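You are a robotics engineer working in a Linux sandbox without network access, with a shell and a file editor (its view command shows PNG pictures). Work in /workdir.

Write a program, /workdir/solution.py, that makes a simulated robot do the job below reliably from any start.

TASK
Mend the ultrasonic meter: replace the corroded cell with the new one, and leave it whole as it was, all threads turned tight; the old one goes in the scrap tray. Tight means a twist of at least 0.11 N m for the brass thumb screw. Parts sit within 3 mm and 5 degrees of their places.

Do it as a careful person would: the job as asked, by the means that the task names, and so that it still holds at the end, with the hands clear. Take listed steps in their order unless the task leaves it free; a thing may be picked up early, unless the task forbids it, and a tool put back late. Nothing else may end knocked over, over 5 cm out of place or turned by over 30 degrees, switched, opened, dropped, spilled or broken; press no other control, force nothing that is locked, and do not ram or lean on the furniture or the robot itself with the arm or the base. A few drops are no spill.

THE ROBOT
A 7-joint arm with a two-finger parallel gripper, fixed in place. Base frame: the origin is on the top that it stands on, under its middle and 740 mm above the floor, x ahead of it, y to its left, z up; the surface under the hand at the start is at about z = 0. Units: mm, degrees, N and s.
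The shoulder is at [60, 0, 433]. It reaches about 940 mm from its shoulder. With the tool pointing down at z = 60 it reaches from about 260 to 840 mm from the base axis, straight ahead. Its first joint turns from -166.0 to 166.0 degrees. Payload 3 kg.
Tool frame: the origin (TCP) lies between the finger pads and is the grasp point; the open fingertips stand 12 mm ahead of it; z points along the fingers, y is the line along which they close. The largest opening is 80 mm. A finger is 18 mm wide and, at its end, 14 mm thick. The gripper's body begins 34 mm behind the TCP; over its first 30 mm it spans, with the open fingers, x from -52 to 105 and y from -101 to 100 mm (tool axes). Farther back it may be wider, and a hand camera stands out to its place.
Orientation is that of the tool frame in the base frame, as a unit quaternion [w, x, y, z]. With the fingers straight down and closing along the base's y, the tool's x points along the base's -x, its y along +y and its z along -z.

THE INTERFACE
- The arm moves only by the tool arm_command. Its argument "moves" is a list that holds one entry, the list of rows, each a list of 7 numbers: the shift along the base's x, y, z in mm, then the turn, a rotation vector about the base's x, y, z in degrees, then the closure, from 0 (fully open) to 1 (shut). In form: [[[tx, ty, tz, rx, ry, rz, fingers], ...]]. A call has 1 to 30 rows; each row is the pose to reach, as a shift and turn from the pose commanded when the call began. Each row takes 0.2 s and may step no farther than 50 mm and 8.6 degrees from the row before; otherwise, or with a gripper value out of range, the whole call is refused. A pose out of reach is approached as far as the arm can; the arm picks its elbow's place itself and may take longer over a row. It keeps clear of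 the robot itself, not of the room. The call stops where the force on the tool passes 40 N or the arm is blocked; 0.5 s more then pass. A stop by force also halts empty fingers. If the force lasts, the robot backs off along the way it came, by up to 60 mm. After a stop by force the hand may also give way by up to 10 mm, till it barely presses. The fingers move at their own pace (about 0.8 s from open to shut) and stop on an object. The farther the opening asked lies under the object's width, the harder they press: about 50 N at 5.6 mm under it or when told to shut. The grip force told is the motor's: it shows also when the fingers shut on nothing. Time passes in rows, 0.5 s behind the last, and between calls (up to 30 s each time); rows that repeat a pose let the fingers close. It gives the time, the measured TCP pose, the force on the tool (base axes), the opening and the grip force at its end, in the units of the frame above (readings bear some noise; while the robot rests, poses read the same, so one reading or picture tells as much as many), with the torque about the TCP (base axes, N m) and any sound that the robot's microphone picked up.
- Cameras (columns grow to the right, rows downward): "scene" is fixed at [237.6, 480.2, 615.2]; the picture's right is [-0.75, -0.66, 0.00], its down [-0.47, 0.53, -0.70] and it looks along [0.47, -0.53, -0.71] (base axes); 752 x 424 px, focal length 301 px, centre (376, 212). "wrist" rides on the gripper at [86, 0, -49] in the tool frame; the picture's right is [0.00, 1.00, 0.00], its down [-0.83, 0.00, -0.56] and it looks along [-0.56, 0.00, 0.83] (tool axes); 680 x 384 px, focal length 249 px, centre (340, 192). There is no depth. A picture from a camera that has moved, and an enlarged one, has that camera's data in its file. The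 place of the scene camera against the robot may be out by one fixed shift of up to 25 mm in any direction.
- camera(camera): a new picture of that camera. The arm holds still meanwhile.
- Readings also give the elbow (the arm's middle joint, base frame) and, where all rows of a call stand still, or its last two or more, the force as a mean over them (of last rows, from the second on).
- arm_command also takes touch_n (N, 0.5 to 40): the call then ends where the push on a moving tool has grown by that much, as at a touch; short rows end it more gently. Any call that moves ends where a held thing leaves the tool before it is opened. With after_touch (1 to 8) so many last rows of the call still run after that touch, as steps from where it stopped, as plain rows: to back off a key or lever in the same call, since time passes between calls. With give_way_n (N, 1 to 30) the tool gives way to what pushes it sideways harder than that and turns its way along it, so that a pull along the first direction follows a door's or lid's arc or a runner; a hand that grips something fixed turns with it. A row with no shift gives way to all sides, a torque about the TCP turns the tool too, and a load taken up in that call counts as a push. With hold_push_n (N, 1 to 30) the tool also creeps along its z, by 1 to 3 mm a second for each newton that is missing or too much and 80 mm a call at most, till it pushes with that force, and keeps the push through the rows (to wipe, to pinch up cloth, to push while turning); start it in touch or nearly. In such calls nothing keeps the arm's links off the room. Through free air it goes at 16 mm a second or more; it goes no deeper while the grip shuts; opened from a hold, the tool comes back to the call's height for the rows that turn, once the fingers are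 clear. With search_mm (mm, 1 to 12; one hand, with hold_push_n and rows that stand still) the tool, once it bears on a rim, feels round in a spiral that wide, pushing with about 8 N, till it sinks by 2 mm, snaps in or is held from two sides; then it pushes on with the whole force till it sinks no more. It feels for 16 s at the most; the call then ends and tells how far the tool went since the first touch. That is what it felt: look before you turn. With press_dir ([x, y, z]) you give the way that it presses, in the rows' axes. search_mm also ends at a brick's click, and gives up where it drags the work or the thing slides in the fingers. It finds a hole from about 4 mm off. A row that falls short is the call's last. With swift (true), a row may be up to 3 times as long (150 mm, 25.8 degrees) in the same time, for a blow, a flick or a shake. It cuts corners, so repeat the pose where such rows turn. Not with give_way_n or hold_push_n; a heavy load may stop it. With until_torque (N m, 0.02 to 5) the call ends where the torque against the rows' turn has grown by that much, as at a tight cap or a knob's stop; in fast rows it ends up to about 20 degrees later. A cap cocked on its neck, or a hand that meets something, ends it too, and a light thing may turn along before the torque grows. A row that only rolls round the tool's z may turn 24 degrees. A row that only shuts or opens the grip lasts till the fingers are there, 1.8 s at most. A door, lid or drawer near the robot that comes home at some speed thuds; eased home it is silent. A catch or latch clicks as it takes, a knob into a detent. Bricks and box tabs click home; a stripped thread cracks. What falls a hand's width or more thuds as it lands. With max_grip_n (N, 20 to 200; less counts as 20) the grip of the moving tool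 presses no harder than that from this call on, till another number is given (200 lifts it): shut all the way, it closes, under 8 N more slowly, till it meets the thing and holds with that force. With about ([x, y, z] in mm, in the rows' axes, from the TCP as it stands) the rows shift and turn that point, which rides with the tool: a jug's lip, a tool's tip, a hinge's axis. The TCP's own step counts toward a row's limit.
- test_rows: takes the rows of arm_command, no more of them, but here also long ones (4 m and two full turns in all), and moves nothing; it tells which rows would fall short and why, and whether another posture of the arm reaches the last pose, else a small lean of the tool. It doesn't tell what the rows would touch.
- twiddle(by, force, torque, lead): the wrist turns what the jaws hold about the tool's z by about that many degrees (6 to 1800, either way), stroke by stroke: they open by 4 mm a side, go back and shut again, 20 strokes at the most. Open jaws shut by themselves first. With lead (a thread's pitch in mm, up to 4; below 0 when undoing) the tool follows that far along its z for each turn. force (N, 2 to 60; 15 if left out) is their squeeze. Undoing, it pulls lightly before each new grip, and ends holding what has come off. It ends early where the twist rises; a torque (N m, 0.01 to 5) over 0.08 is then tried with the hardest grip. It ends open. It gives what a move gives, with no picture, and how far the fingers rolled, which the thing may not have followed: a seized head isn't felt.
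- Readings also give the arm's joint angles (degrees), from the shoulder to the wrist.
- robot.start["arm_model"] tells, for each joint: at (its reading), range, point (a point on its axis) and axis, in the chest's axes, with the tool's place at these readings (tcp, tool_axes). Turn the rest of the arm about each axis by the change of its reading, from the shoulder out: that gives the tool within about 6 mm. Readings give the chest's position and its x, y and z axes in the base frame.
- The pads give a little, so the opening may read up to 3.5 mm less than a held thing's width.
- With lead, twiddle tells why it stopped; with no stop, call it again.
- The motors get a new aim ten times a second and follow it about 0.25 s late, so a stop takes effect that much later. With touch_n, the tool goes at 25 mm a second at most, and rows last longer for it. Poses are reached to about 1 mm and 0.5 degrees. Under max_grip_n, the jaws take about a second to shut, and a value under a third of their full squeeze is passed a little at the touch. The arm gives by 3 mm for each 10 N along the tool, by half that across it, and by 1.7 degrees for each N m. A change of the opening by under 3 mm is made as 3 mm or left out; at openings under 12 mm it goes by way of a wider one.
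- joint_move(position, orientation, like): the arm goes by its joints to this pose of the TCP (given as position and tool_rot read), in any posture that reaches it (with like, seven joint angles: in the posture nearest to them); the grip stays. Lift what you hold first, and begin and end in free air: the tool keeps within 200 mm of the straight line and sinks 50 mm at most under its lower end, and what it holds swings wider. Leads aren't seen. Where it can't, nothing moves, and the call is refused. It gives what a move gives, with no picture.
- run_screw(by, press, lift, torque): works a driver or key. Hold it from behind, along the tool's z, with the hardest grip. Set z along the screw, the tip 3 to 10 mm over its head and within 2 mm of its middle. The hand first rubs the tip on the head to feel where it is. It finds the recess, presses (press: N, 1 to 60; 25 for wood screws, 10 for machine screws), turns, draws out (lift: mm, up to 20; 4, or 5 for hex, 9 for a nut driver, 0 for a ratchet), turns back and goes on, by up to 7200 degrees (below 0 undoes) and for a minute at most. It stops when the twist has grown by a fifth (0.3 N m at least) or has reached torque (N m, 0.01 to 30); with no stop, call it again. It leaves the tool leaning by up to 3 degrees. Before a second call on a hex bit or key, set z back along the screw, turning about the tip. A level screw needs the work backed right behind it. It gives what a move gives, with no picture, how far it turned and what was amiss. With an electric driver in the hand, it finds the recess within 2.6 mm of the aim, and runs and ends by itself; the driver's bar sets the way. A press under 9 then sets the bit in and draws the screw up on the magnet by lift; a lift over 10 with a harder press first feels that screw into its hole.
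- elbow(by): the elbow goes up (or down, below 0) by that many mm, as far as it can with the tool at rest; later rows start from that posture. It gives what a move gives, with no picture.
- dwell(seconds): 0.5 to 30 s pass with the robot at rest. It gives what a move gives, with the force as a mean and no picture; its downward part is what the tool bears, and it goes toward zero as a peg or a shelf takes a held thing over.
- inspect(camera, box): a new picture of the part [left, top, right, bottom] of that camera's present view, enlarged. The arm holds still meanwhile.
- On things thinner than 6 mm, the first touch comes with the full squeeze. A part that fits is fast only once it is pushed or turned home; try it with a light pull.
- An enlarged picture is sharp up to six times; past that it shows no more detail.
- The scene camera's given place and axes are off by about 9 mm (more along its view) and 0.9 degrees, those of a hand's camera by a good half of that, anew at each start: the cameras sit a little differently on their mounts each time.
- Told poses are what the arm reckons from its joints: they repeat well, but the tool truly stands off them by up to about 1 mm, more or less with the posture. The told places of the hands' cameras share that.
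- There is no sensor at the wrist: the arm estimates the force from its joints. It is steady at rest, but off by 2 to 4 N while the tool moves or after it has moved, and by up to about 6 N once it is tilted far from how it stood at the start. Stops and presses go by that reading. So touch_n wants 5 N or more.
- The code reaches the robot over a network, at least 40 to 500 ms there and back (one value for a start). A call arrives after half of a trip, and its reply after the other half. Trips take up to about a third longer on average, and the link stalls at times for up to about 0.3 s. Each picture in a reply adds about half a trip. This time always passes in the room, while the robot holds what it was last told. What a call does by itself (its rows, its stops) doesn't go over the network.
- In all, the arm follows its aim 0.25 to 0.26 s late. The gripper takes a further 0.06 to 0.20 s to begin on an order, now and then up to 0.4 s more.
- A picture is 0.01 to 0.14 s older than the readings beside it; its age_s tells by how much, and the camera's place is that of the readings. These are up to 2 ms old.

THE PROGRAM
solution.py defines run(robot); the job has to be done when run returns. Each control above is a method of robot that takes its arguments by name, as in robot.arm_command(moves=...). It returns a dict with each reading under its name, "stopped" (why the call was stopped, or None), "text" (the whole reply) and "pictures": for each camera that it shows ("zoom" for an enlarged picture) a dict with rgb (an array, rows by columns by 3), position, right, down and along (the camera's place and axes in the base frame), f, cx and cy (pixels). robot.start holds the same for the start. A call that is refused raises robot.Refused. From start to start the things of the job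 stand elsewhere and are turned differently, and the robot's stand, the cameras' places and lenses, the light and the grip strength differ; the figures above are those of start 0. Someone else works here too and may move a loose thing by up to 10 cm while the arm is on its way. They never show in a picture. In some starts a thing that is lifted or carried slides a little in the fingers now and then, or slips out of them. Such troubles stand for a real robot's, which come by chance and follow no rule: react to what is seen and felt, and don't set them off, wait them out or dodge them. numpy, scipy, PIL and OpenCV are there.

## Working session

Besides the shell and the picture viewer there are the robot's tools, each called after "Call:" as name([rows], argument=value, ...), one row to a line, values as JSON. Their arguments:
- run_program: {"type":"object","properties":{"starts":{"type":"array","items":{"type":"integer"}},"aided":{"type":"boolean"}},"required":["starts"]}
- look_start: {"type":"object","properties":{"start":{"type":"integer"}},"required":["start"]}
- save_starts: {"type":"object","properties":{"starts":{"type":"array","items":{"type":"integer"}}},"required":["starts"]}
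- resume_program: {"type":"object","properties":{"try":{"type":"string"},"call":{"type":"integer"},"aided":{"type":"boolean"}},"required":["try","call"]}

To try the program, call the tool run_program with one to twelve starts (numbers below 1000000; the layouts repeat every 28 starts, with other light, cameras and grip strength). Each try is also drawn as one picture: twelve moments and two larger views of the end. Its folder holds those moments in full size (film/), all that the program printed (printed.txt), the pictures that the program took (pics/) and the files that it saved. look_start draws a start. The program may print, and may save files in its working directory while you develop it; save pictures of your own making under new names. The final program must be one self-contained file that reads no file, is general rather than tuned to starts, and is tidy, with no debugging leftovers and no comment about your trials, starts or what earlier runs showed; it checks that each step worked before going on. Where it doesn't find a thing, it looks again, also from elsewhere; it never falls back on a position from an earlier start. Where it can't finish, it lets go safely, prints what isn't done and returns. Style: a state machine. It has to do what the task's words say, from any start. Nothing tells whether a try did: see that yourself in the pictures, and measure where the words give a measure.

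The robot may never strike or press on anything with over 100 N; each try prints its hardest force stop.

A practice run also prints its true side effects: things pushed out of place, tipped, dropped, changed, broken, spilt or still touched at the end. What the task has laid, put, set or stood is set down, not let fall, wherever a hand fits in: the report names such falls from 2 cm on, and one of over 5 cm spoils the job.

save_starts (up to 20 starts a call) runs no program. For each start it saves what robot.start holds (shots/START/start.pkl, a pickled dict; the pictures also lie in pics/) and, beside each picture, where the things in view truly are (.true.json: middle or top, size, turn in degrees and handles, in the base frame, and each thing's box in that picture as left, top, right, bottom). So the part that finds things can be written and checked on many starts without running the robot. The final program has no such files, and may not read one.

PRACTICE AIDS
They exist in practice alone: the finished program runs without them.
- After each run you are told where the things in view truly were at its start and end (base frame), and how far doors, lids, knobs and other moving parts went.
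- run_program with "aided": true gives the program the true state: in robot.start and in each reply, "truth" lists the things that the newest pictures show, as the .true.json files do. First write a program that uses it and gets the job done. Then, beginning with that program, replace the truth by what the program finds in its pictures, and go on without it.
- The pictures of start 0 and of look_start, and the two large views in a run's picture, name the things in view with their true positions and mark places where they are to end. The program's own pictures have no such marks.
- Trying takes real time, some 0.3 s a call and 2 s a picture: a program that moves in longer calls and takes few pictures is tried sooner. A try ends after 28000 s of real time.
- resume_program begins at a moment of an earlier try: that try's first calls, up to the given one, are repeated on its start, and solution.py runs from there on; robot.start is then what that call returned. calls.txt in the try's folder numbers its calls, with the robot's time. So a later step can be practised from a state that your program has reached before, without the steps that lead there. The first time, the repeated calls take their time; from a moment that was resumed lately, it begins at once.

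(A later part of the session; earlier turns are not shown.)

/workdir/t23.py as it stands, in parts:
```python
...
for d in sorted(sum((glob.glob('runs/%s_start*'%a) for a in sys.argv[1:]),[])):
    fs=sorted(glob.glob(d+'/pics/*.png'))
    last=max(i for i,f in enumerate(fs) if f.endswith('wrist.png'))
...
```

View /workdir/runs/060_start1015/film.png

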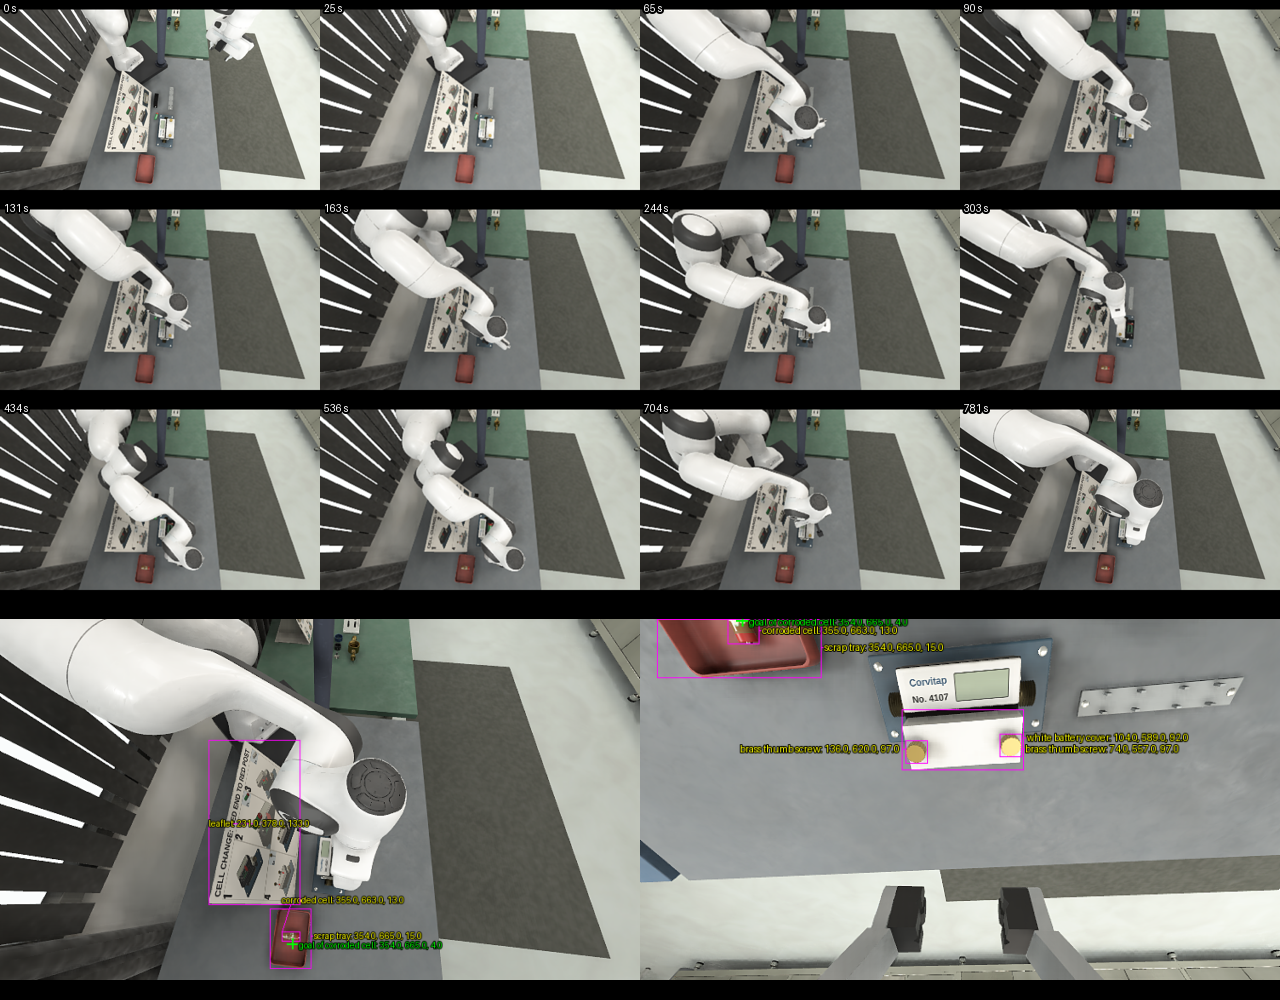

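```bash
cd /workdir && cat > t24.py <<'E'
import sys,glob,cv2,numpy as np
# t24.py RUNDIR first last out
d,a,b,out=sys.argv[1],int(sys.argv[2]),int(sys.argv[3]),sys.argv[4]
ims=[]
for f in sorted(glob.glob('runs/'+d+'/pics/*.png')):
    n=int(f.split('/')[-1][:3])
    if a<=n<=b:
        im=cv2.resize(cv2.imread(f),(380,215),interpolation=cv2.INTER_AREA)
        cv2.putText(im,f.split('/')[-1],(4,16),0,.5,(0,255,255),2); ims.append(im)
while len(ims)%4: ims.append(np.zeros_like(ims[0]))
cv2.imwrite('pics/'+out,np.vstack([np.hstack(ims[i:i+4]) for i in range(0,len(ims),4)]))
E
python3 t24.py 060_start1015 153 293 s1015.png; python3 t24.py 061_start1026 132 232 s1026.png; python3 t24.py 060_start1017 132 217 s1017.png
```

```text
(no output)
```

View /workdir/pics/s1015.png

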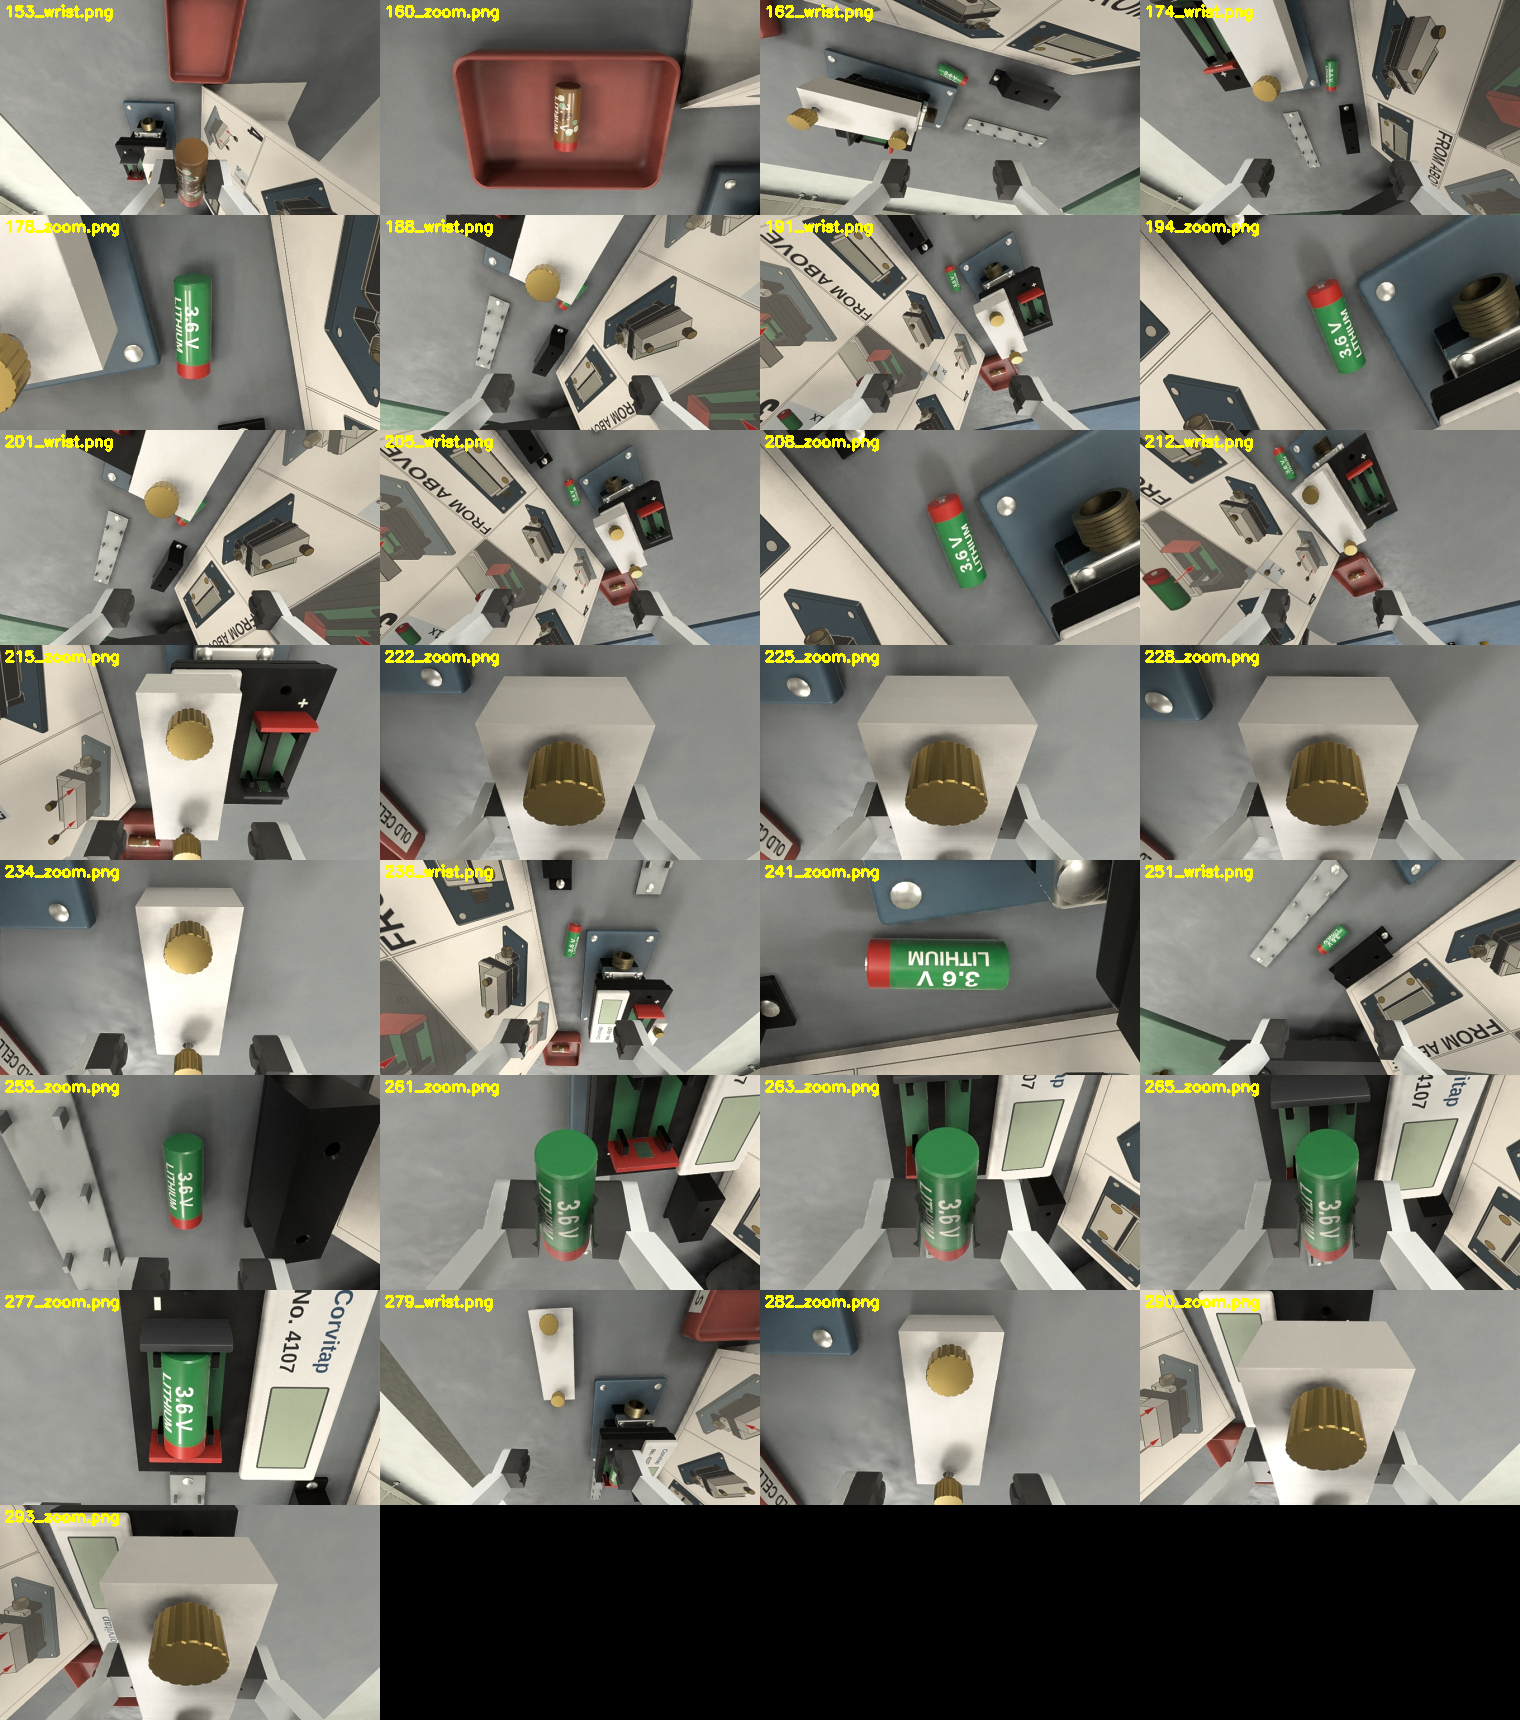

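View /workdir/pics/s1026.png

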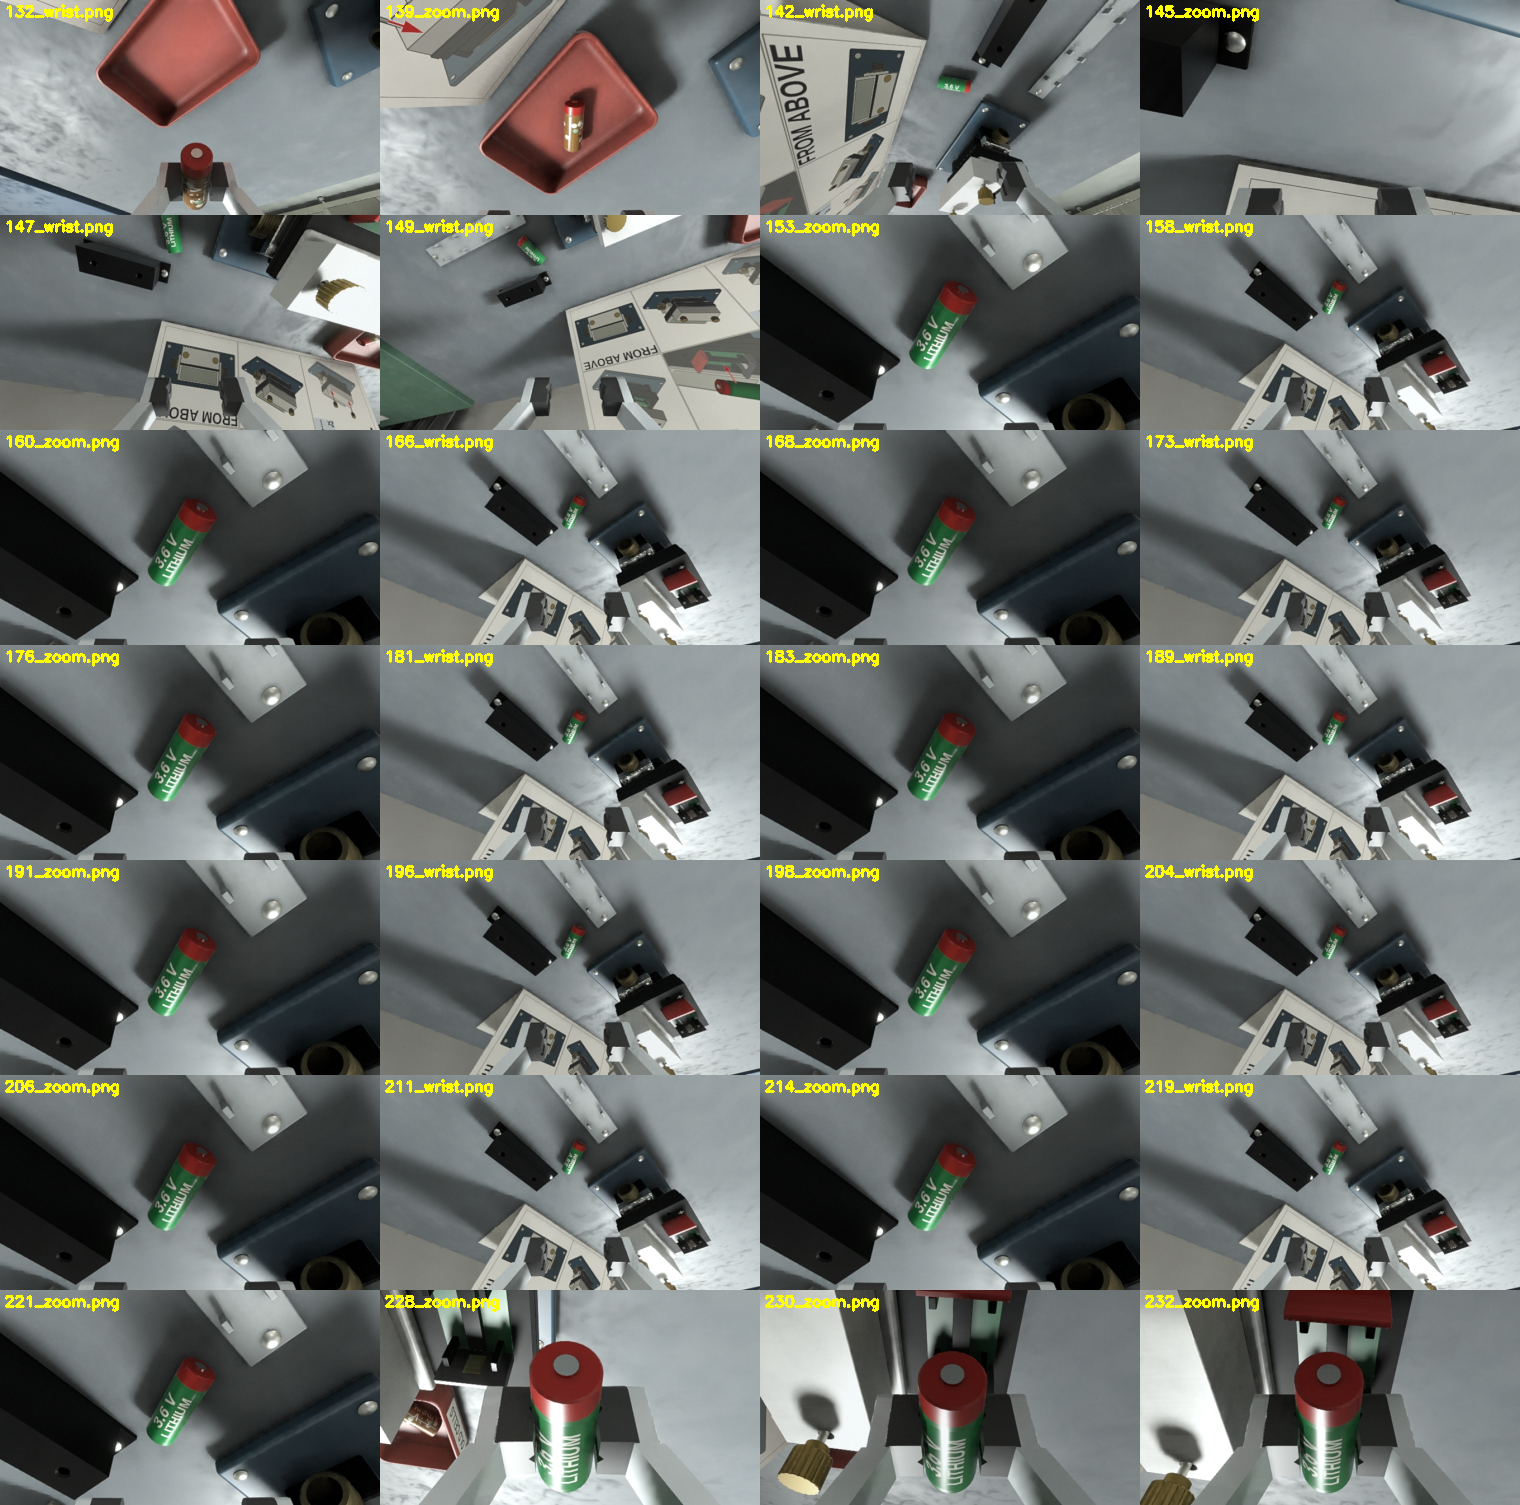

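View /workdir/pics/s1017.png

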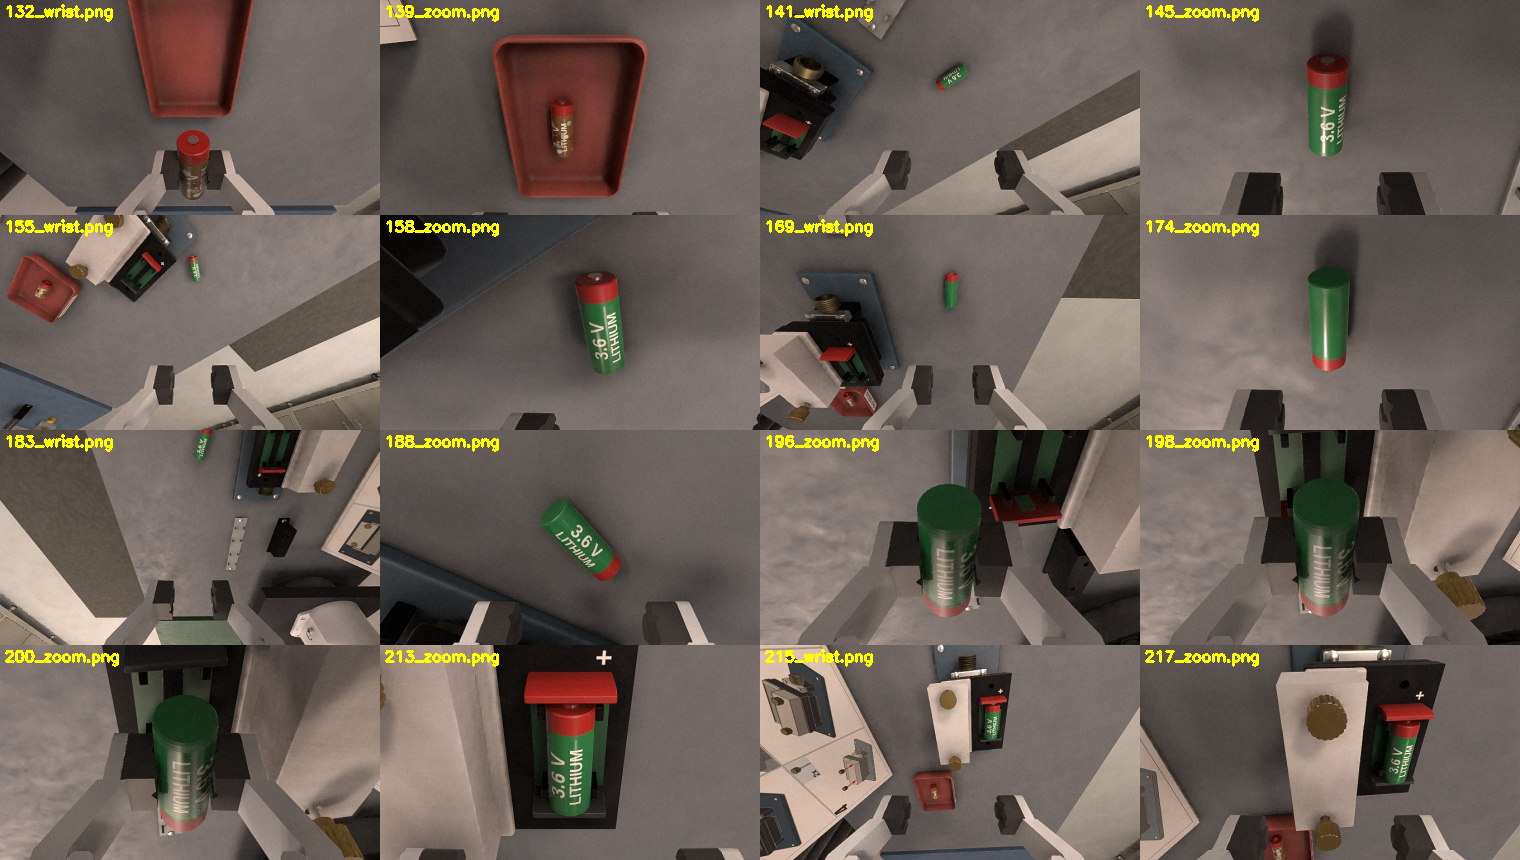

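```bash
cd /workdir && cat src/e_job.py
```

```text
# ---------------------------------------------------------------- ways to grasp

@dataclass
class Grasp:
    """A way to take a cell: the tool's pose in the cell's frame, and the cell's in the tool's once it is centred."""
    cost: float
    tool: np.ndarray
    opening: float
    width: float
    in_hand: np.ndarray


# opening, shift across the cell, turn about the upright, lean about the cell's axis, cost
SIDE_GRIPS = [(34, 0, 0, 0, 0), (25, 0, 0, 0, 1)] + [
    (opening, side * shift, side * turn, side * lean, cost) for side in (-1, 1)
    for opening, shift, turn, lean, cost in ((50, 12, 0, 0, 5), (76, 25, 0, 0, 8), (25, 0, 0, 10, 5),
                                             (40, 0, 25, 0, 6), (48, 0, 38, 0, 12))]
# opening, shift along the cell, turn about the upright, cost
END_GRIPS = [(66, 0, 0, 0), (58, 0, 0, 1), (80, -11, 0, 4), (80, 11, 0, 4), (72, 0, -12, 6), (72, 0, 12, 6)]


@cache
def cell_grasps():
    """All the ways to take a lying cell, by its sides or by its ends, the plainest first."""
    grasps = []
    for facing, height, tilt, along in grid((0, 180), (4.5, 6, 7.5, 9), (0, -12, 12, -24, 24, -36, 36),
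                                            (0, -4, 4, -11, 11, -18, 18)):
        hand = motion(rz=facing) @ motion(ry=tilt) @ motion(z=height) @ DOWN
        for opening, shift, turn, lean, cost in SIDE_GRIPS:
            grasps.append(Grasp(cost + height + abs(tilt) + abs(along) / 2,
                                motion(along, shift, rx=lean) @ motion(rz=turn) @ hand,
                                opening, 2 * CELL_RADIUS, inverse(motion(along) @ hand)))
    for facing, height, tilt, shift in grid((90, 270), (4.5, 7, 10, 13, 16), range(-48, 49, 6), (0, -6, 6)):
        above = motion(shift, z=height) @ DOWN
        for opening, along, turn, cost in END_GRIPS:
            grasps.append(Grasp(cost + height + abs(tilt) / 2 + 2 * abs(shift) + 12,
                                motion(along, rz=facing + turn) @ motion(ry=tilt) @ above,
                                opening, CELL_LENGTH, inverse(motion(rz=facing) @ above)))
    return sorted(grasps, key=lambda grasp: grasp.cost)


def upright(pose):
    """The same long axis, rolled so that y is level."""
    return level(*place(pose), yaw_of(pose)) @ motion(ry=-np.degrees(np.arcsin(pose[2, 0])))


def from_above(frame, height):
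    """The tool pointing down at that height of a frame, facing the way along its x that suits the wrist."""
    return min((frame @ motion(z=height, rz=facing) @ DOWN for facing in (0, 180)), key=wrist_strain)


def first_found(poses):
    return next((pose for pose in poses if pose is not None), None)


# ---------------------------------------------------------------- the job

TRAVEL_Z = 380.0
COVER_REST_Y, COVER_CARRY_Z, COVER_OPENING = 57.0, 105.0, 58.0
HOLDER_LEAN = 7.0
STROKE, STROKE_ROWS = 235.0, 10
TIGHT_TORQUES, FINAL_NIP = (0.15, 0.15, 0.125, 0.125), 28


class Job:
    """What is known of the bench, and one method for each state. A state returns the next one's name."""

    def __init__(self, robot):
        self.arm = Arm(robot)
        self.start_views = [View(picture) for picture in robot.start["pictures"].values()]
        self.meter = self.leaflet = None
        self.things = dict.fromkeys(SHAPES)  # where each loose thing last was
        self.screws = {1: "tight", -1: "tight"}
        self.cover_state = "on"  # or "parked", "astray", "in the way"
        self.surveyed = self.old_pulled = self.old_binned = self.new_seated = False
        self.misses = 0  # close looks that showed no cell

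    @property
    def wanted_cell(self):
        return "new cell" if self.old_binned else "old cell"

    @property
    def cover_home(self):
        return raised(self.meter, DECK_Z)

    @property
    def seat(self):
        """A cell's place in the holder, rolled so that the hand on it leans away from the parked cover."""
        return self.meter @ motion(z=CELL_SEAT_Z, rx=HOLDER_LEAN)

    def left_to_do(self):
        steps = [("the old cell is not in the scrap tray", self.old_binned),
                 ("the new cell is not in the meter", self.new_seated),
                 ("the cover is not on the meter", self.cover_state == "on"),
                 ("the thumb screws are not tight", all(state == "tight" for state in self.screws.values()))]
        return [words for words, done in steps if not done]

    def choose_step(self):
        screws = set(self.screws.values())
        if not self.surveyed:
            return "locate_meter"
        if not self.new_seated:
            if screws != {"loose"}:
                return "undo_screw"
            if self.cover_state != "parked":
                return "fetch_cover"
            return "fetch_cell" if self.old_pulled else "pull_old_cell"
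        if self.cover_state != "on":
            return "fetch_cover" if screws == {"loose"} else "undo_screw"
        if "loose" in screws:
            return "start_screw"
        return "tighten_screw" if "started" in screws else "withdraw"

    # ------------------------------------------------------------ getting about

    def obstacles(self, *without):
        """All that is known to be in the way, but for what is held and what is named."""
        without += (self.arm.load.name,) if self.arm.load else ()
        solids = [(np.eye(4), box) for box in ROBOT_STAND + [TABLE] * ("table" not in without)]
        solids += [(self.meter, box) for box in METER_PARTS + CELL_HOLDER + SCREW_STAND + PEG_STRIP]
        if self.leaflet is not None:
            solids += [(self.leaflet @ pose, box) for pose, box in leaflet_solids()]
        for name, pose in self.things.items():
            if pose is not None and name not in without:
                solids += [(pose, box) for box in SHAPES[name]]
        return pack(solids)

    def room(self, tool, obstacles, opening=None):
        return gap(pack(self.arm.solids(tool, opening)), obstacles)

    def ways(self, start, goal):
        """Corners by which to get to a goal, the lowest first. A load may also go round an end of the meter."""
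        yield [start, goal]
        for z in np.arange(max(start[2, 3], goal[2, 3]), TRAVEL_Z + 6, 6):
            first, last = raised(start, z - start[2, 3]), raised(goal, z - goal[2, 3])
            yield [first, last]
            for x in (-125, 125) if self.arm.load and z < 200 else ():
                corner = motion(*apply(self.meter, (x, -10, z)) - place(first)) @ first
                if reachable(corner) and distance(first, corner) + distance(corner, last) < distance(first, last) + 90:
                    yield [first, corner, last]

    def travel(self, goal):
        """Go to a pose by the lowest way that keeps clear of everything known."""
        start, obstacles = self.arm.pose, self.obstacles()
        margin, step = (15.0, 20.0) if self.arm.load else (8.0, 40.0)
        if distance(start, goal) < 12:
            margin = max(min(margin, self.room(start, obstacles) - 1, self.room(goal, obstacles) - 1), 2.0)
        for way in self.ways(start, goal):
            poses = (pose for a, b in zip(way, way[1:]) for pose in straight_way(a, b, 12, 6))
            if all(self.room(pose, obstacles) > margin for pose in poses):
                break
        self.arm.move(*[pose for pose in way if min(distance(pose, start), distance(pose, goal)) > 1], goal, step=step)

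    def lookout(self, point, z, wrist):
        """A clear pose at least that high above a point, drawn in toward the robot as far as the arm needs."""
        offset = np.asarray(point)[:2] - SHOULDER
        tool = tool_at((*(SHOULDER + np.clip(np.linalg.norm(offset), 330, 720) * unit(offset)), z), wrist)
        while self.meter is not None and tool[2, 3] < TRAVEL_Z and self.room(tool, self.obstacles()) < 20:
            tool = raised(tool, 20)
        return tool

    def search(self, name, find):
        """Look for a loose thing above its last place, then from all round. Gives the view that showed it."""
        last = self.things[name]
        spots = [] if last is None else [(place(last), last[2, 3] + 150, wrist_angle(self.arm.pose))]
        spots += [] if last is None else [(place(last), 240, wrist) for wrist in (70, -50, -170)]
        spots += [(place(self.meter), 320, wrist) for wrist in (-170, -50, 70)]
        spots += [(apply(self.meter, (x, y, 0)), 280, wrist)
                  for x, y, wrist in ((220, 0, -170), (120, -150, -50), (-150, -120, 70), (-180, 90, -50),
                                      (90, 120, -170), (220, 0, 10), (0, -120, 60), (-100, 100, 60))]
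        for point, z, wrist in spots:
            self.travel(self.lookout(point, z, np.clip(wrist, -170, 70)))
            view = self.arm.look()
            pose = find(view)
            if pose is not None:
                self.things[name] = pose
                return view
        raise Unfinished(f"the {name} was not found")

    def free_spot(self, yaws, z, opening):
        """A pose for the held thing on the open table in front of the meter, with its origin at height z."""
        load, obstacles, here = self.arm.load, self.obstacles("table"), place(self.arm.pose)[:2]
        others = [pose for name, pose in self.things.items()
                  if name in ("cover", self.wanted_cell) and name != load.name and pose is not None]
        choices = []
        for x, y, yaw in grid(range(-240, 261, 20), range(-160, 61, 20), yaws):
            spot = self.meter @ level(x, y, z, yaw)
            tool, crowding = spot @ inverse(load.pose), sum(max(190 - distance(spot, other), 0) for other in others)
            choices.append((np.linalg.norm(place(spot)[:2] - here) + abs(yaw) + 3 * crowding
                            + 10 * wrist_strain(tool), tool))
        for margin in (14, 6):
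            for _, tool in sorted(choices, key=lambda choice: choice[0]):
                if reachable(tool) and self.room(tool, obstacles, opening) > margin:
                    return tool @ load.pose
        raise Unfinished("there is no free place on the table")

    def take(self, tool, load):
        """Go down to a tool pose with open fingers and shut them on the thing."""
        arm = self.arm
        left = arm.feel(tool, 9)
        if left > 4:
            raise Blocked("the fingers met something on the way down")
        if left > 0.8 and arm.reading["stopped"]:
            arm.move(raised(arm.pose, 1))
        arm.shut(200)
        if not arm.holds(load.width):
            raise Blocked(f"the fingers did not close on the {load.name}")
        arm.load = load

    def release(self, opening, rise):
        """Let go of the held thing and draw the hand up."""
        self.things[self.arm.load.name] = self.arm.held
        self.arm.open(opening)
        self.arm.move(raised(self.arm.pose, rise))

    def close_look(self, pose, box, margin):
        return self.arm.look_at(apply(pose, corners_of(grown(box, margin))))

    # ------------------------------------------------------------ getting to know the bench

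    def locate_meter(self):
        arm = self.arm
        if arm.behind_mast:
            arm.pass_mast()
        spots = [place(pose) for view in self.start_views for score, pose in find_meter(view)[:2] if score > 0.75]
        arm.move(raised(arm.pose, max(TRAVEL_Z - arm.pose[2, 3], 0)))
        for spot, wrist in [(spot, 0.0) for spot in spots] + [(place(arm.pose), wrist) for wrist in (-45, 45, -135)]:
            arm.move(self.lookout(spot, TRAVEL_Z, wrist))
            for score, meter in find_meter(arm.look())[:2]:
                if score > 0.75 and self.confirm_meter(meter):
                    return "survey"
        raise Unfinished("the meter was not found")

    def confirm_meter(self, meter):
        """Look at a likely meter from another side; a drawing or a chance likeness doesn't stay in place."""
        self.arm.move(self.lookout(place(meter), TRAVEL_Z, 65.0))
        view = self.arm.look()
        for score, again in find_meter(view)[:3]:
            if score > 0.75 and distance(again, meter) < 35 and abs(wrap(yaw_of(again) - yaw_of(meter))) < 12:
                self.set_meter(again)
                self.arm.cast = view.cast
                return True
        return False

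    def set_meter(self, meter):
        self.meter = meter
        self.things.update({"cover": self.cover_home, "old cell": self.seat})

    def survey(self):
        arm, views = self.arm, []
        for wrist in (65.0, -55.0, -170.0):
            self.travel(self.lookout(place(self.meter), 340.0, wrist))
            views.append(arm.look())
        self.leaflet = find_leaflet(views, self.meter)
        self.calibrate_camera()
        for view in views:
            view.pose = view.told @ motion(*arm.mount_error)
        self.leaflet = find_leaflet(views, self.meter)
        self.things["scrap tray"] = first_found(find_tray(view) for view in views)
        self.things["new cell"] = first_found(find_cell(view, "new cell", self.meter, self.leaflet) for view in views)
        self.surveyed = True
        return "choose_step"

    def calibrate_camera(self):
        arm, sightings = self.arm, []
        for wrist, x, z in ((-170, 75, 185), (-110, -35, 175), (-50, 75, 175), (10, -35, 190), (70, 75, 180)):
            self.travel(tool_at(apply(self.meter, (x, 45, z)), wrist))
            view = self.close_look(self.meter, (*LCD, LCD_Z, LCD_Z), 24)
            view.blockers += [(self.cover_home, box) for box in [grown(COVER_BOX, 1)] + HEAD_BOXES]
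            rough = match_lcd(view, self.meter, 26, np.arange(-6, 6.1, 1.5))
            pose, share = fit_outline([view], lcd_outline, rough, (5, 5, 8, 1, 1, 3), (3, 1.5, 0.8), dark_line=True)
            if share > 0.7:
                sightings.append((view, pose))
        if len(sightings) < 3:
            raise Blocked("the display was not made out")
        arm.mount_error, meter = calibrate(sightings, self.meter)
        self.set_meter(meter)

    # ------------------------------------------------------------ the thumb screws

    def screw_pose(self, end, out, wrist):
        """The tool on the head of a screw that stands out by that many mm."""
        return tool_at(apply(self.meter, (end * SCREW_X, 0, DECK_Z + COVER_HEIGHT + 14 + out)), wrist)

    def reach_screw(self, end, out, wrist):
        goal = self.screw_pose(end, out, wrist)
        self.arm.open(30)
        self.travel(raised(goal, 28))
        if self.arm.feel(goal, 9) > 3:
            raise Blocked("the fingers met something at a screw")

    def stroke(self, way, grip):
        """Grip the head, turn it (1 undoes, -1 tightens) along its thread, let go and roll back."""
        rise, opened = way * THREAD_PITCH * STROKE / 360, 1 - 28 / 80
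        shares = np.arange(1, STROKE_ROWS + 1) / STROKE_ROWS
        turn = [[0, 0, rise * share, 0, 0, way * STROKE * share, 1.0] for share in shares]
        back = [[0, 0, rise, 0, 0, way * STROKE * (1 - share), opened] for share in (0, *shares, 1)]
        self.arm.shut(grip)
< truncated lines 301-388 >
...elf.cover_state = "astray"
        if tilt_of(self.things["cover"]) > 42:
            return "right_cover"
        self.travel(raised(self.plan_cover_grasp(), 45, self.things["cover"][:3, 2]))
        if not self.measure_cover():
            return "fetch_cover"
        cover, grasp = self.things["cover"], self.plan_cover_grasp()
        in_hand = inverse(grasp) @ cover
        arm.move(raised(grasp, 20, cover[:3, 2]))
        self.take(grasp, Load("cover", COVER_WIDTH, in_hand))
        if arm.feel(raised(arm.pose, 12), 14, step=2.5) > 4 and misfit(COVER_BOX, cover, self.cover_home) < 3:
            arm.move(grasp)
            self.release(COVER_OPENING, 30)
            self.cover_state, self.screws = "on", dict.fromkeys(self.screws, "started")
            return "choose_step"
        arm.move(raised(grasp, max(COVER_CARRY_Z - cover[2, 3], 12) if cover[2, 3] > 60 else 22), step=8)
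        return "seat_cover" if self.new_seated and tilt_of(in_hand) < 3 else "park_cover"

    def right_cover(self):
        """Tip a cover that has fallen over back onto its rim, with one fingertip against its top."""
        arm, cover = self.arm, self.things["cover"]
        corners, back = apply(cover, corners_of(COVER_BOX)), unit(cover[:3, 2] * (1, 1, 0))
        middle = corners.mean(0)
        tool = from_above(level(*middle[:2], corners[:, 2].max(), yaw_of(cover)), FINGERTIP - 11)
        tool = raised(tool, ((corners - middle) @ back).max() + 5 - COVER_OPENING / 2, back)
        self.travel(raised(tool, 25))
        if arm.feel(tool, 9) < 4:
            arm.feel(raised(tool, -68, back), 10)
        return "back_off"

    def measure_held_cover(self):
        guess = self.arm.held
        cover = fit_cover(self.close_look(guess, COVER_BOX, 8), guess, (8, 1.2, 5, 2, 8, 1.5))
        if cover is not None:
            self.arm.load.pose = inverse(self.arm.pose) @ cover

    def ease_cover(self, goal):
        """Level the cover and feel its way to a pose close by, looking how it lies in the fingers."""
        arm = self.arm
        for attempt in range(5):
            x, y, z = place(arm.held)
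            arm.move(arm.bringing(level(x, y, max(z + attempt, goal[2, 3]), yaw_of(arm.held))), step=6)
            arm.feel(arm.bringing(goal), 10)
            self.measure_held_cover()
            if misfit(COVER_BOX, arm.held, goal) < 2:
                return
        raise Blocked("the cover does not get to its place")

    def set_cover_down(self, goal):
        """Carry the cover low and set it down; gives how far from that pose it then lies."""
        arm = self.arm
        over = raised(goal, COVER_CARRY_Z - goal[2, 3] if goal[2, 3] > 60 else 22)
        if min(arm.held[2, 3], goal[2, 3]) < 60:
            self.travel(arm.bringing(raised(over, 10)))
        self.measure_held_cover()
        self.ease_cover(over)
        self.ease_cover(raised(goal, 9))
        arm.move(arm.bringing(raised(goal, 8)))
        down = arm.bringing(raised(goal, -1.5))
        if arm.feel(down, 12, step=2) > 4:
            arm.feel(down, 12, step=2)
        self.release(COVER_OPENING, 45)
        return misfit(COVER_BOX, self.things["cover"], goal) if self.measure_cover() else np.inf

    def park_cover(self):
        """The cover rests on the meter's flat top, a short way off, unless it has to go on the table."""
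        if self.cover_state != "in the way" and self.arm.held[2, 3] > 60:
            goal = self.meter @ motion(y=COVER_REST_Y, z=LCD_Z)
        else:
            goal = self.free_spot((0,), 0, COVER_OPENING)
        if self.set_cover_down(goal) < 4:
            self.cover_state = "parked"
        return "choose_step"

    def seat_cover(self):
        if self.set_cover_down(self.cover_home) < 2.5:
            self.things["cover"], self.cover_state = self.cover_home, "on"
        return "choose_step"

    # ------------------------------------------------------------ the cells

    def suits_holder(self, in_hand, width, obstacles, leeway=0):
        """Whether a cell that is held in that way can be pressed into the holder."""
        tool = self.seat @ inverse(in_hand)
        return (width < CELL_LENGTH and reachable(tool) and wrist_strain(tool) < 6 + leeway
                and tilt_of(tool) < 16 + 2 * leeway and gap(pack(hand_solids(tool, 25, width)), obstacles) > 1 - leeway)

    def plan_cell_grasp(self, name):
        """The plainest way to take a cell that leaves the hand clear of all else, or None."""
        cell, obstacles, best = self.things[name], self.obstacles(name), (np.inf, None)
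        for grasp in cell_grasps():
            if grasp.cost > best[0]:
                break
            tool = cell @ grasp.tool
            if reachable(tool) and gap(pack(hand_solids(tool, grasp.opening, 0)), obstacles) > 0.8:
                cost = grasp.cost + wrist_strain(tool) + max(40 - gap(pack(wrist_solids(tool)), obstacles), 0) / 2
                if name == "new cell":
                    direct = self.suits_holder(grasp.in_hand, grasp.width, obstacles)
                    cost += wrist_strain(self.seat @ inverse(grasp.in_hand)) if direct else 14
                best = min(best, (cost, grasp), key=lambda plan: plan[0])
        return best[1]

    def in_tray(self, pose):
        tray = self.things["scrap tray"]
        return tray is not None and np.all(np.abs(place(inverse(tray) @ pose)) < (62, 42, TRAY_HEIGHT))

    def fetch_cell(self):
        arm, name = self.arm, self.wanted_cell
        far = self.search(name, lambda view: find_cell(view, name, self.meter, self.leaflet))
        rough, grasp = self.things[name], self.plan_cell_grasp(name)
        if name == "old cell" and self.in_tray(rough):
            return "check_tray"
        arm.open(grasp.opening if grasp else 50)
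        over = raised(rough @ grasp.tool, 50) if grasp else self.lookout(place(rough), 80, wrist_angle(arm.pose))
        self.travel(raised(over, 20 * (self.misses % 3)))
        near = self.close_look(rough, CELL_BOX, 18)
        cell = find_cell(near, name, self.meter, self.leaflet, [rough])
        if cell is None or distance(cell, rough) > 12:
            self.things[name] = rough if cell is None else cell
            self.misses += cell is None
            return "fetch_cell"
        cell, _ = fit_outline([near, far], cell_outline, cell, (4, 4, 4, .01, 5, 6), (3, 1.5, 1))
        self.things[name] = cell = upright(raised(cell, max(CELL_RADIUS - cell[2, 3], 0)))
        grasp = self.plan_cell_grasp(name)
        if grasp is None:
            if distance(cell, self.things["cover"]) < 190:
                self.cover_state = "in the way"
            raise Blocked(f"the fingers find no room at the {name}")
        tool = cell @ grasp.tool
        arm.open(grasp.opening)
        self.travel(raised(tool, 28))
        self.take(tool, Load(name, grasp.width, grasp.in_hand))
        arm.move(raised(tool, 25), step=8)
        return "insert_cell" if self.old_binned else "bin_old_cell"

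    def pull_old_cell(self):
        grasp = from_above(self.seat, 4.5)
        self.arm.open(25)
        self.travel(raised(grasp, 28))
        self.old_pulled = True
        self.take(grasp, Load("old cell", 2 * CELL_RADIUS, inverse(grasp) @ self.seat))
        self.arm.move(raised(grasp, 25), step=4)
        return "bin_old_cell"

    def plan_drop(self):
        """A tool pose that holds the cell just over the tray's floor."""
        arm, obstacles, choices = self.arm, self.obstacles("scrap tray"), []
        for x, y, yaw, tilt in grid((0, -22, 22), (0, -10, 10), range(0, 360, 15), (0, -10, 10, -20, 20)):
            z = TRAY_FLOOR + CELL_RADIUS + 3 + 26 * np.sin(np.radians(abs(tilt)))
            tool = arm.bringing(self.things["scrap tray"] @ level(x, y, z, yaw) @ motion(ry=tilt))
            roll = abs(wrist_angle(tool) - wrist_angle(arm.pose))
            across = abs(np.sin(np.radians(yaw))) * (20 if arm.load.width < CELL_LENGTH else 200)
            choices.append((abs(x) + 3 * abs(y) + 4 * abs(tilt) + 0.1 * roll + across + 3 * wrist_strain(tool), tool))
        for _, tool in sorted(choices, key=lambda choice: choice[0]):
            if reachable(tool) and self.room(tool, obstacles, arm.width + 9) > 6:
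                return tool
        raise Blocked("the tray is out of reach")

    def bin_old_cell(self):
        arm = self.arm
        if self.things["scrap tray"] is None:
            self.search("scrap tray", find_tray)
        drop = self.plan_drop()
        self.travel(self.lookout(place(drop) - 55 * drop[:3, 0], 120, wrist_angle(drop)))
        last, self.things["scrap tray"] = self.things["scrap tray"], find_tray(arm.look())
        if self.things["scrap tray"] is None or distance(last, self.things["scrap tray"]) > 15:
            return "bin_old_cell"
        drop = self.plan_drop()
        self.travel(raised(drop, 40))
        if arm.feel(drop, 7) > 15:
            raise Blocked("the cell met something over the tray")
        self.release(arm.width + 9, 100)
        return "check_tray"

    def check_tray(self):
        self.arm.open(COVER_OPENING)
        tray = self.things["scrap tray"]
        view = self.close_look(tray, TRAY_PARTS[-1], 25)
        floor = apply(tray, grid(range(-62, 63, 2), range(-42, 43, 2), [TRAY_FLOOR + CELL_RADIUS]))
        area = 4 * np.count_nonzero(view.sample(view.hue_map("brown"), view.project(floor)) > 0.06)
        self.old_binned = area > 120
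        return "choose_step"

    def lay_cell_down(self):
        """Put the cell on the open table, where it can be taken as the holder needs."""
        arm, opening = self.arm, self.arm.width + 10
        goal = arm.bringing(self.free_spot(range(-90, 91, 30), CELL_RADIUS + 0.5, opening))
        self.travel(raised(goal, 20))
        arm.feel(goal, 7)
        self.release(opening, 30)
        return "choose_step"

    def measure_held_cell(self):
        """See how the cell lies in the fingers; gives whether it can go into the holder like that."""
        arm = self.arm
        cell = fit_held_cell(self.close_look(arm.held, CELL_BOX, 10), arm.held)
        if cell is not None:
            arm.load.pose = inverse(arm.pose) @ cell
        return cell is not None and self.suits_holder(arm.load.pose, arm.load.width, self.obstacles(), leeway=2)

    def insert_cell(self):
        arm, seat = self.arm, self.seat
        if not self.suits_holder(arm.load.pose, arm.load.width, self.obstacles(), leeway=1):
            return "lay_cell_down"
        self.travel(arm.bringing(motion(*(-45 * self.meter[:3, 1])) @ raised(seat, 34)))
        for height in (34, 21):
            if not self.measure_held_cell():
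                return "lay_cell_down"
            arm.move(arm.bringing(raised(seat, height)), step=15)
        self.measure_held_cell()
        arm.move(arm.bringing(raised(seat, 19)))
        arm.feel(arm.bringing(raised(seat, -6)), 22, step=2.5)
        if arm.held[2, 3] > seat[2, 3] + 4:
            arm.move(raised(arm.pose, 20), step=5)
            return "insert_cell"
        arm.move(arm.pose)
        self.release(25, 25)
        return "check_cell"

    def check_cell(self):
        """Press the cell home with the shut fingertips, and see that it lies the right way round."""
        arm, seat = self.arm, upright(self.seat)
        on_top = from_above(seat, CELL_RADIUS + FINGERTIP)
        arm.open(6)
        arm.move(raised(on_top, 10))
        arm.feel(raised(on_top, -6), 18, step=2.5)
        proud = arm.pose[2, 3] - on_top[2, 3]
        arm.move(raised(on_top, 42))
        arm.open(COVER_OPENING)
        cell = find_cell(self.close_look(seat, CELL_BOX, 12), "new cell", self.meter, self.leaflet)
        self.new_seated = cell is not None and -3 < proud < 1.5 and misfit((-25, 25, 0, 0, 0, 0), cell, seat) < 3
        return "choose_step"

    # ------------------------------------------------------------ ending, and mishaps

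    def withdraw(self):
        self.travel(self.lookout(place(self.meter), 280, -45))
        return "done"

    def draw_clear(self):
        arm = self.arm
        if not arm.load and (arm.reading["gripper_force"] > 3 or arm.closure == 1):
            arm.open(np.clip(arm.width + 9, 25, 80))
        arm.follow(straight_way(arm.pose, raised(arm.pose, np.clip(TRAVEL_Z - arm.pose[2, 3], 0, 35)), 10))

    def back_off(self):
        """Get clear after a mishap; what is still held is set down, to be taken afresh."""
        if self.arm.load and self.arm.load.name == "cover":
            return "park_cover"
        self.draw_clear()
        return "lay_cell_down" if self.arm.load else "choose_step"

    def unwind_arm(self):
        """Take the hand high up and bring the arm back into its plain posture."""
        arm = self.arm
        self.draw_clear()
        with suppress(Stuck):
            arm.move(raised(arm.pose, max(TRAVEL_Z - arm.pose[2, 3], 0)))
        if arm.pose[2, 3] > LEAFLET_HEIGHT + 70:
            goal = self.lookout(place(arm.pose), TRAVEL_Z, np.clip(wrist_angle(arm.pose), -110, 20))
            arm.swing(goal, (azimuth(goal), 0, 0, 125, 0, 55, wrist_angle(goal)))
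        return "back_off" if arm.load else "choose_step"

    def give_up(self, mishaps):
        """Set down what is held, let go and take the hand away."""
        arm = self.arm
        with suppress(*mishaps):
            if arm.load:
                getattr(self, self.back_off())()
        with suppress(*mishaps):
            if arm.load:
                arm.feel(raised(arm.pose, FINGERTIP - arm.pose[2, 3]), 7)
                arm.open(min(arm.width + 10, 80))
        with suppress(*mishaps):
            self.draw_clear()


# Each state, and how often it may be entered before the job is given up.
STATES = {"locate_meter": 5, "survey": 3, "choose_step": 90, "undo_screw": 10, "fetch_cover": 16, "park_cover": 8,
          "pull_old_cell": 3, "bin_old_cell": 10, "check_tray": 5, "fetch_cell": 24, "lay_cell_down": 8,
          "insert_cell": 12, "check_cell": 6, "seat_cover": 8, "start_screw": 8, "tighten_screw": 6, "withdraw": 3,
          "back_off": 24, "right_cover": 4, "unwind_arm": 6}


def run(robot):
    job, state, visits = Job(robot), "locate_meter", Counter()
    setbacks = (Blocked, robot.Refused, ValueError, cv2.error)  # the last two come from fits that break down
    try:
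        while state != "done":
            visits[state] += 1
            if visits[state] > STATES[state]:
                raise Unfinished(f"the step {state} failed again and again")
            try:
                state = getattr(job, state)()
            except Dropped as dropped:
                name, pose = dropped.args
                job.things[name], state = pose, "back_off"
            except Stuck:
                state = "unwind_arm"
            except setbacks:
                state = "back_off"
    except Unfinished as reason:
        job.give_up(setbacks + (Dropped, Unfinished))
        print(f"Stopped: {reason}. Not done: {'; '.join(job.left_to_do()) or 'the hand is not back'}.")
```

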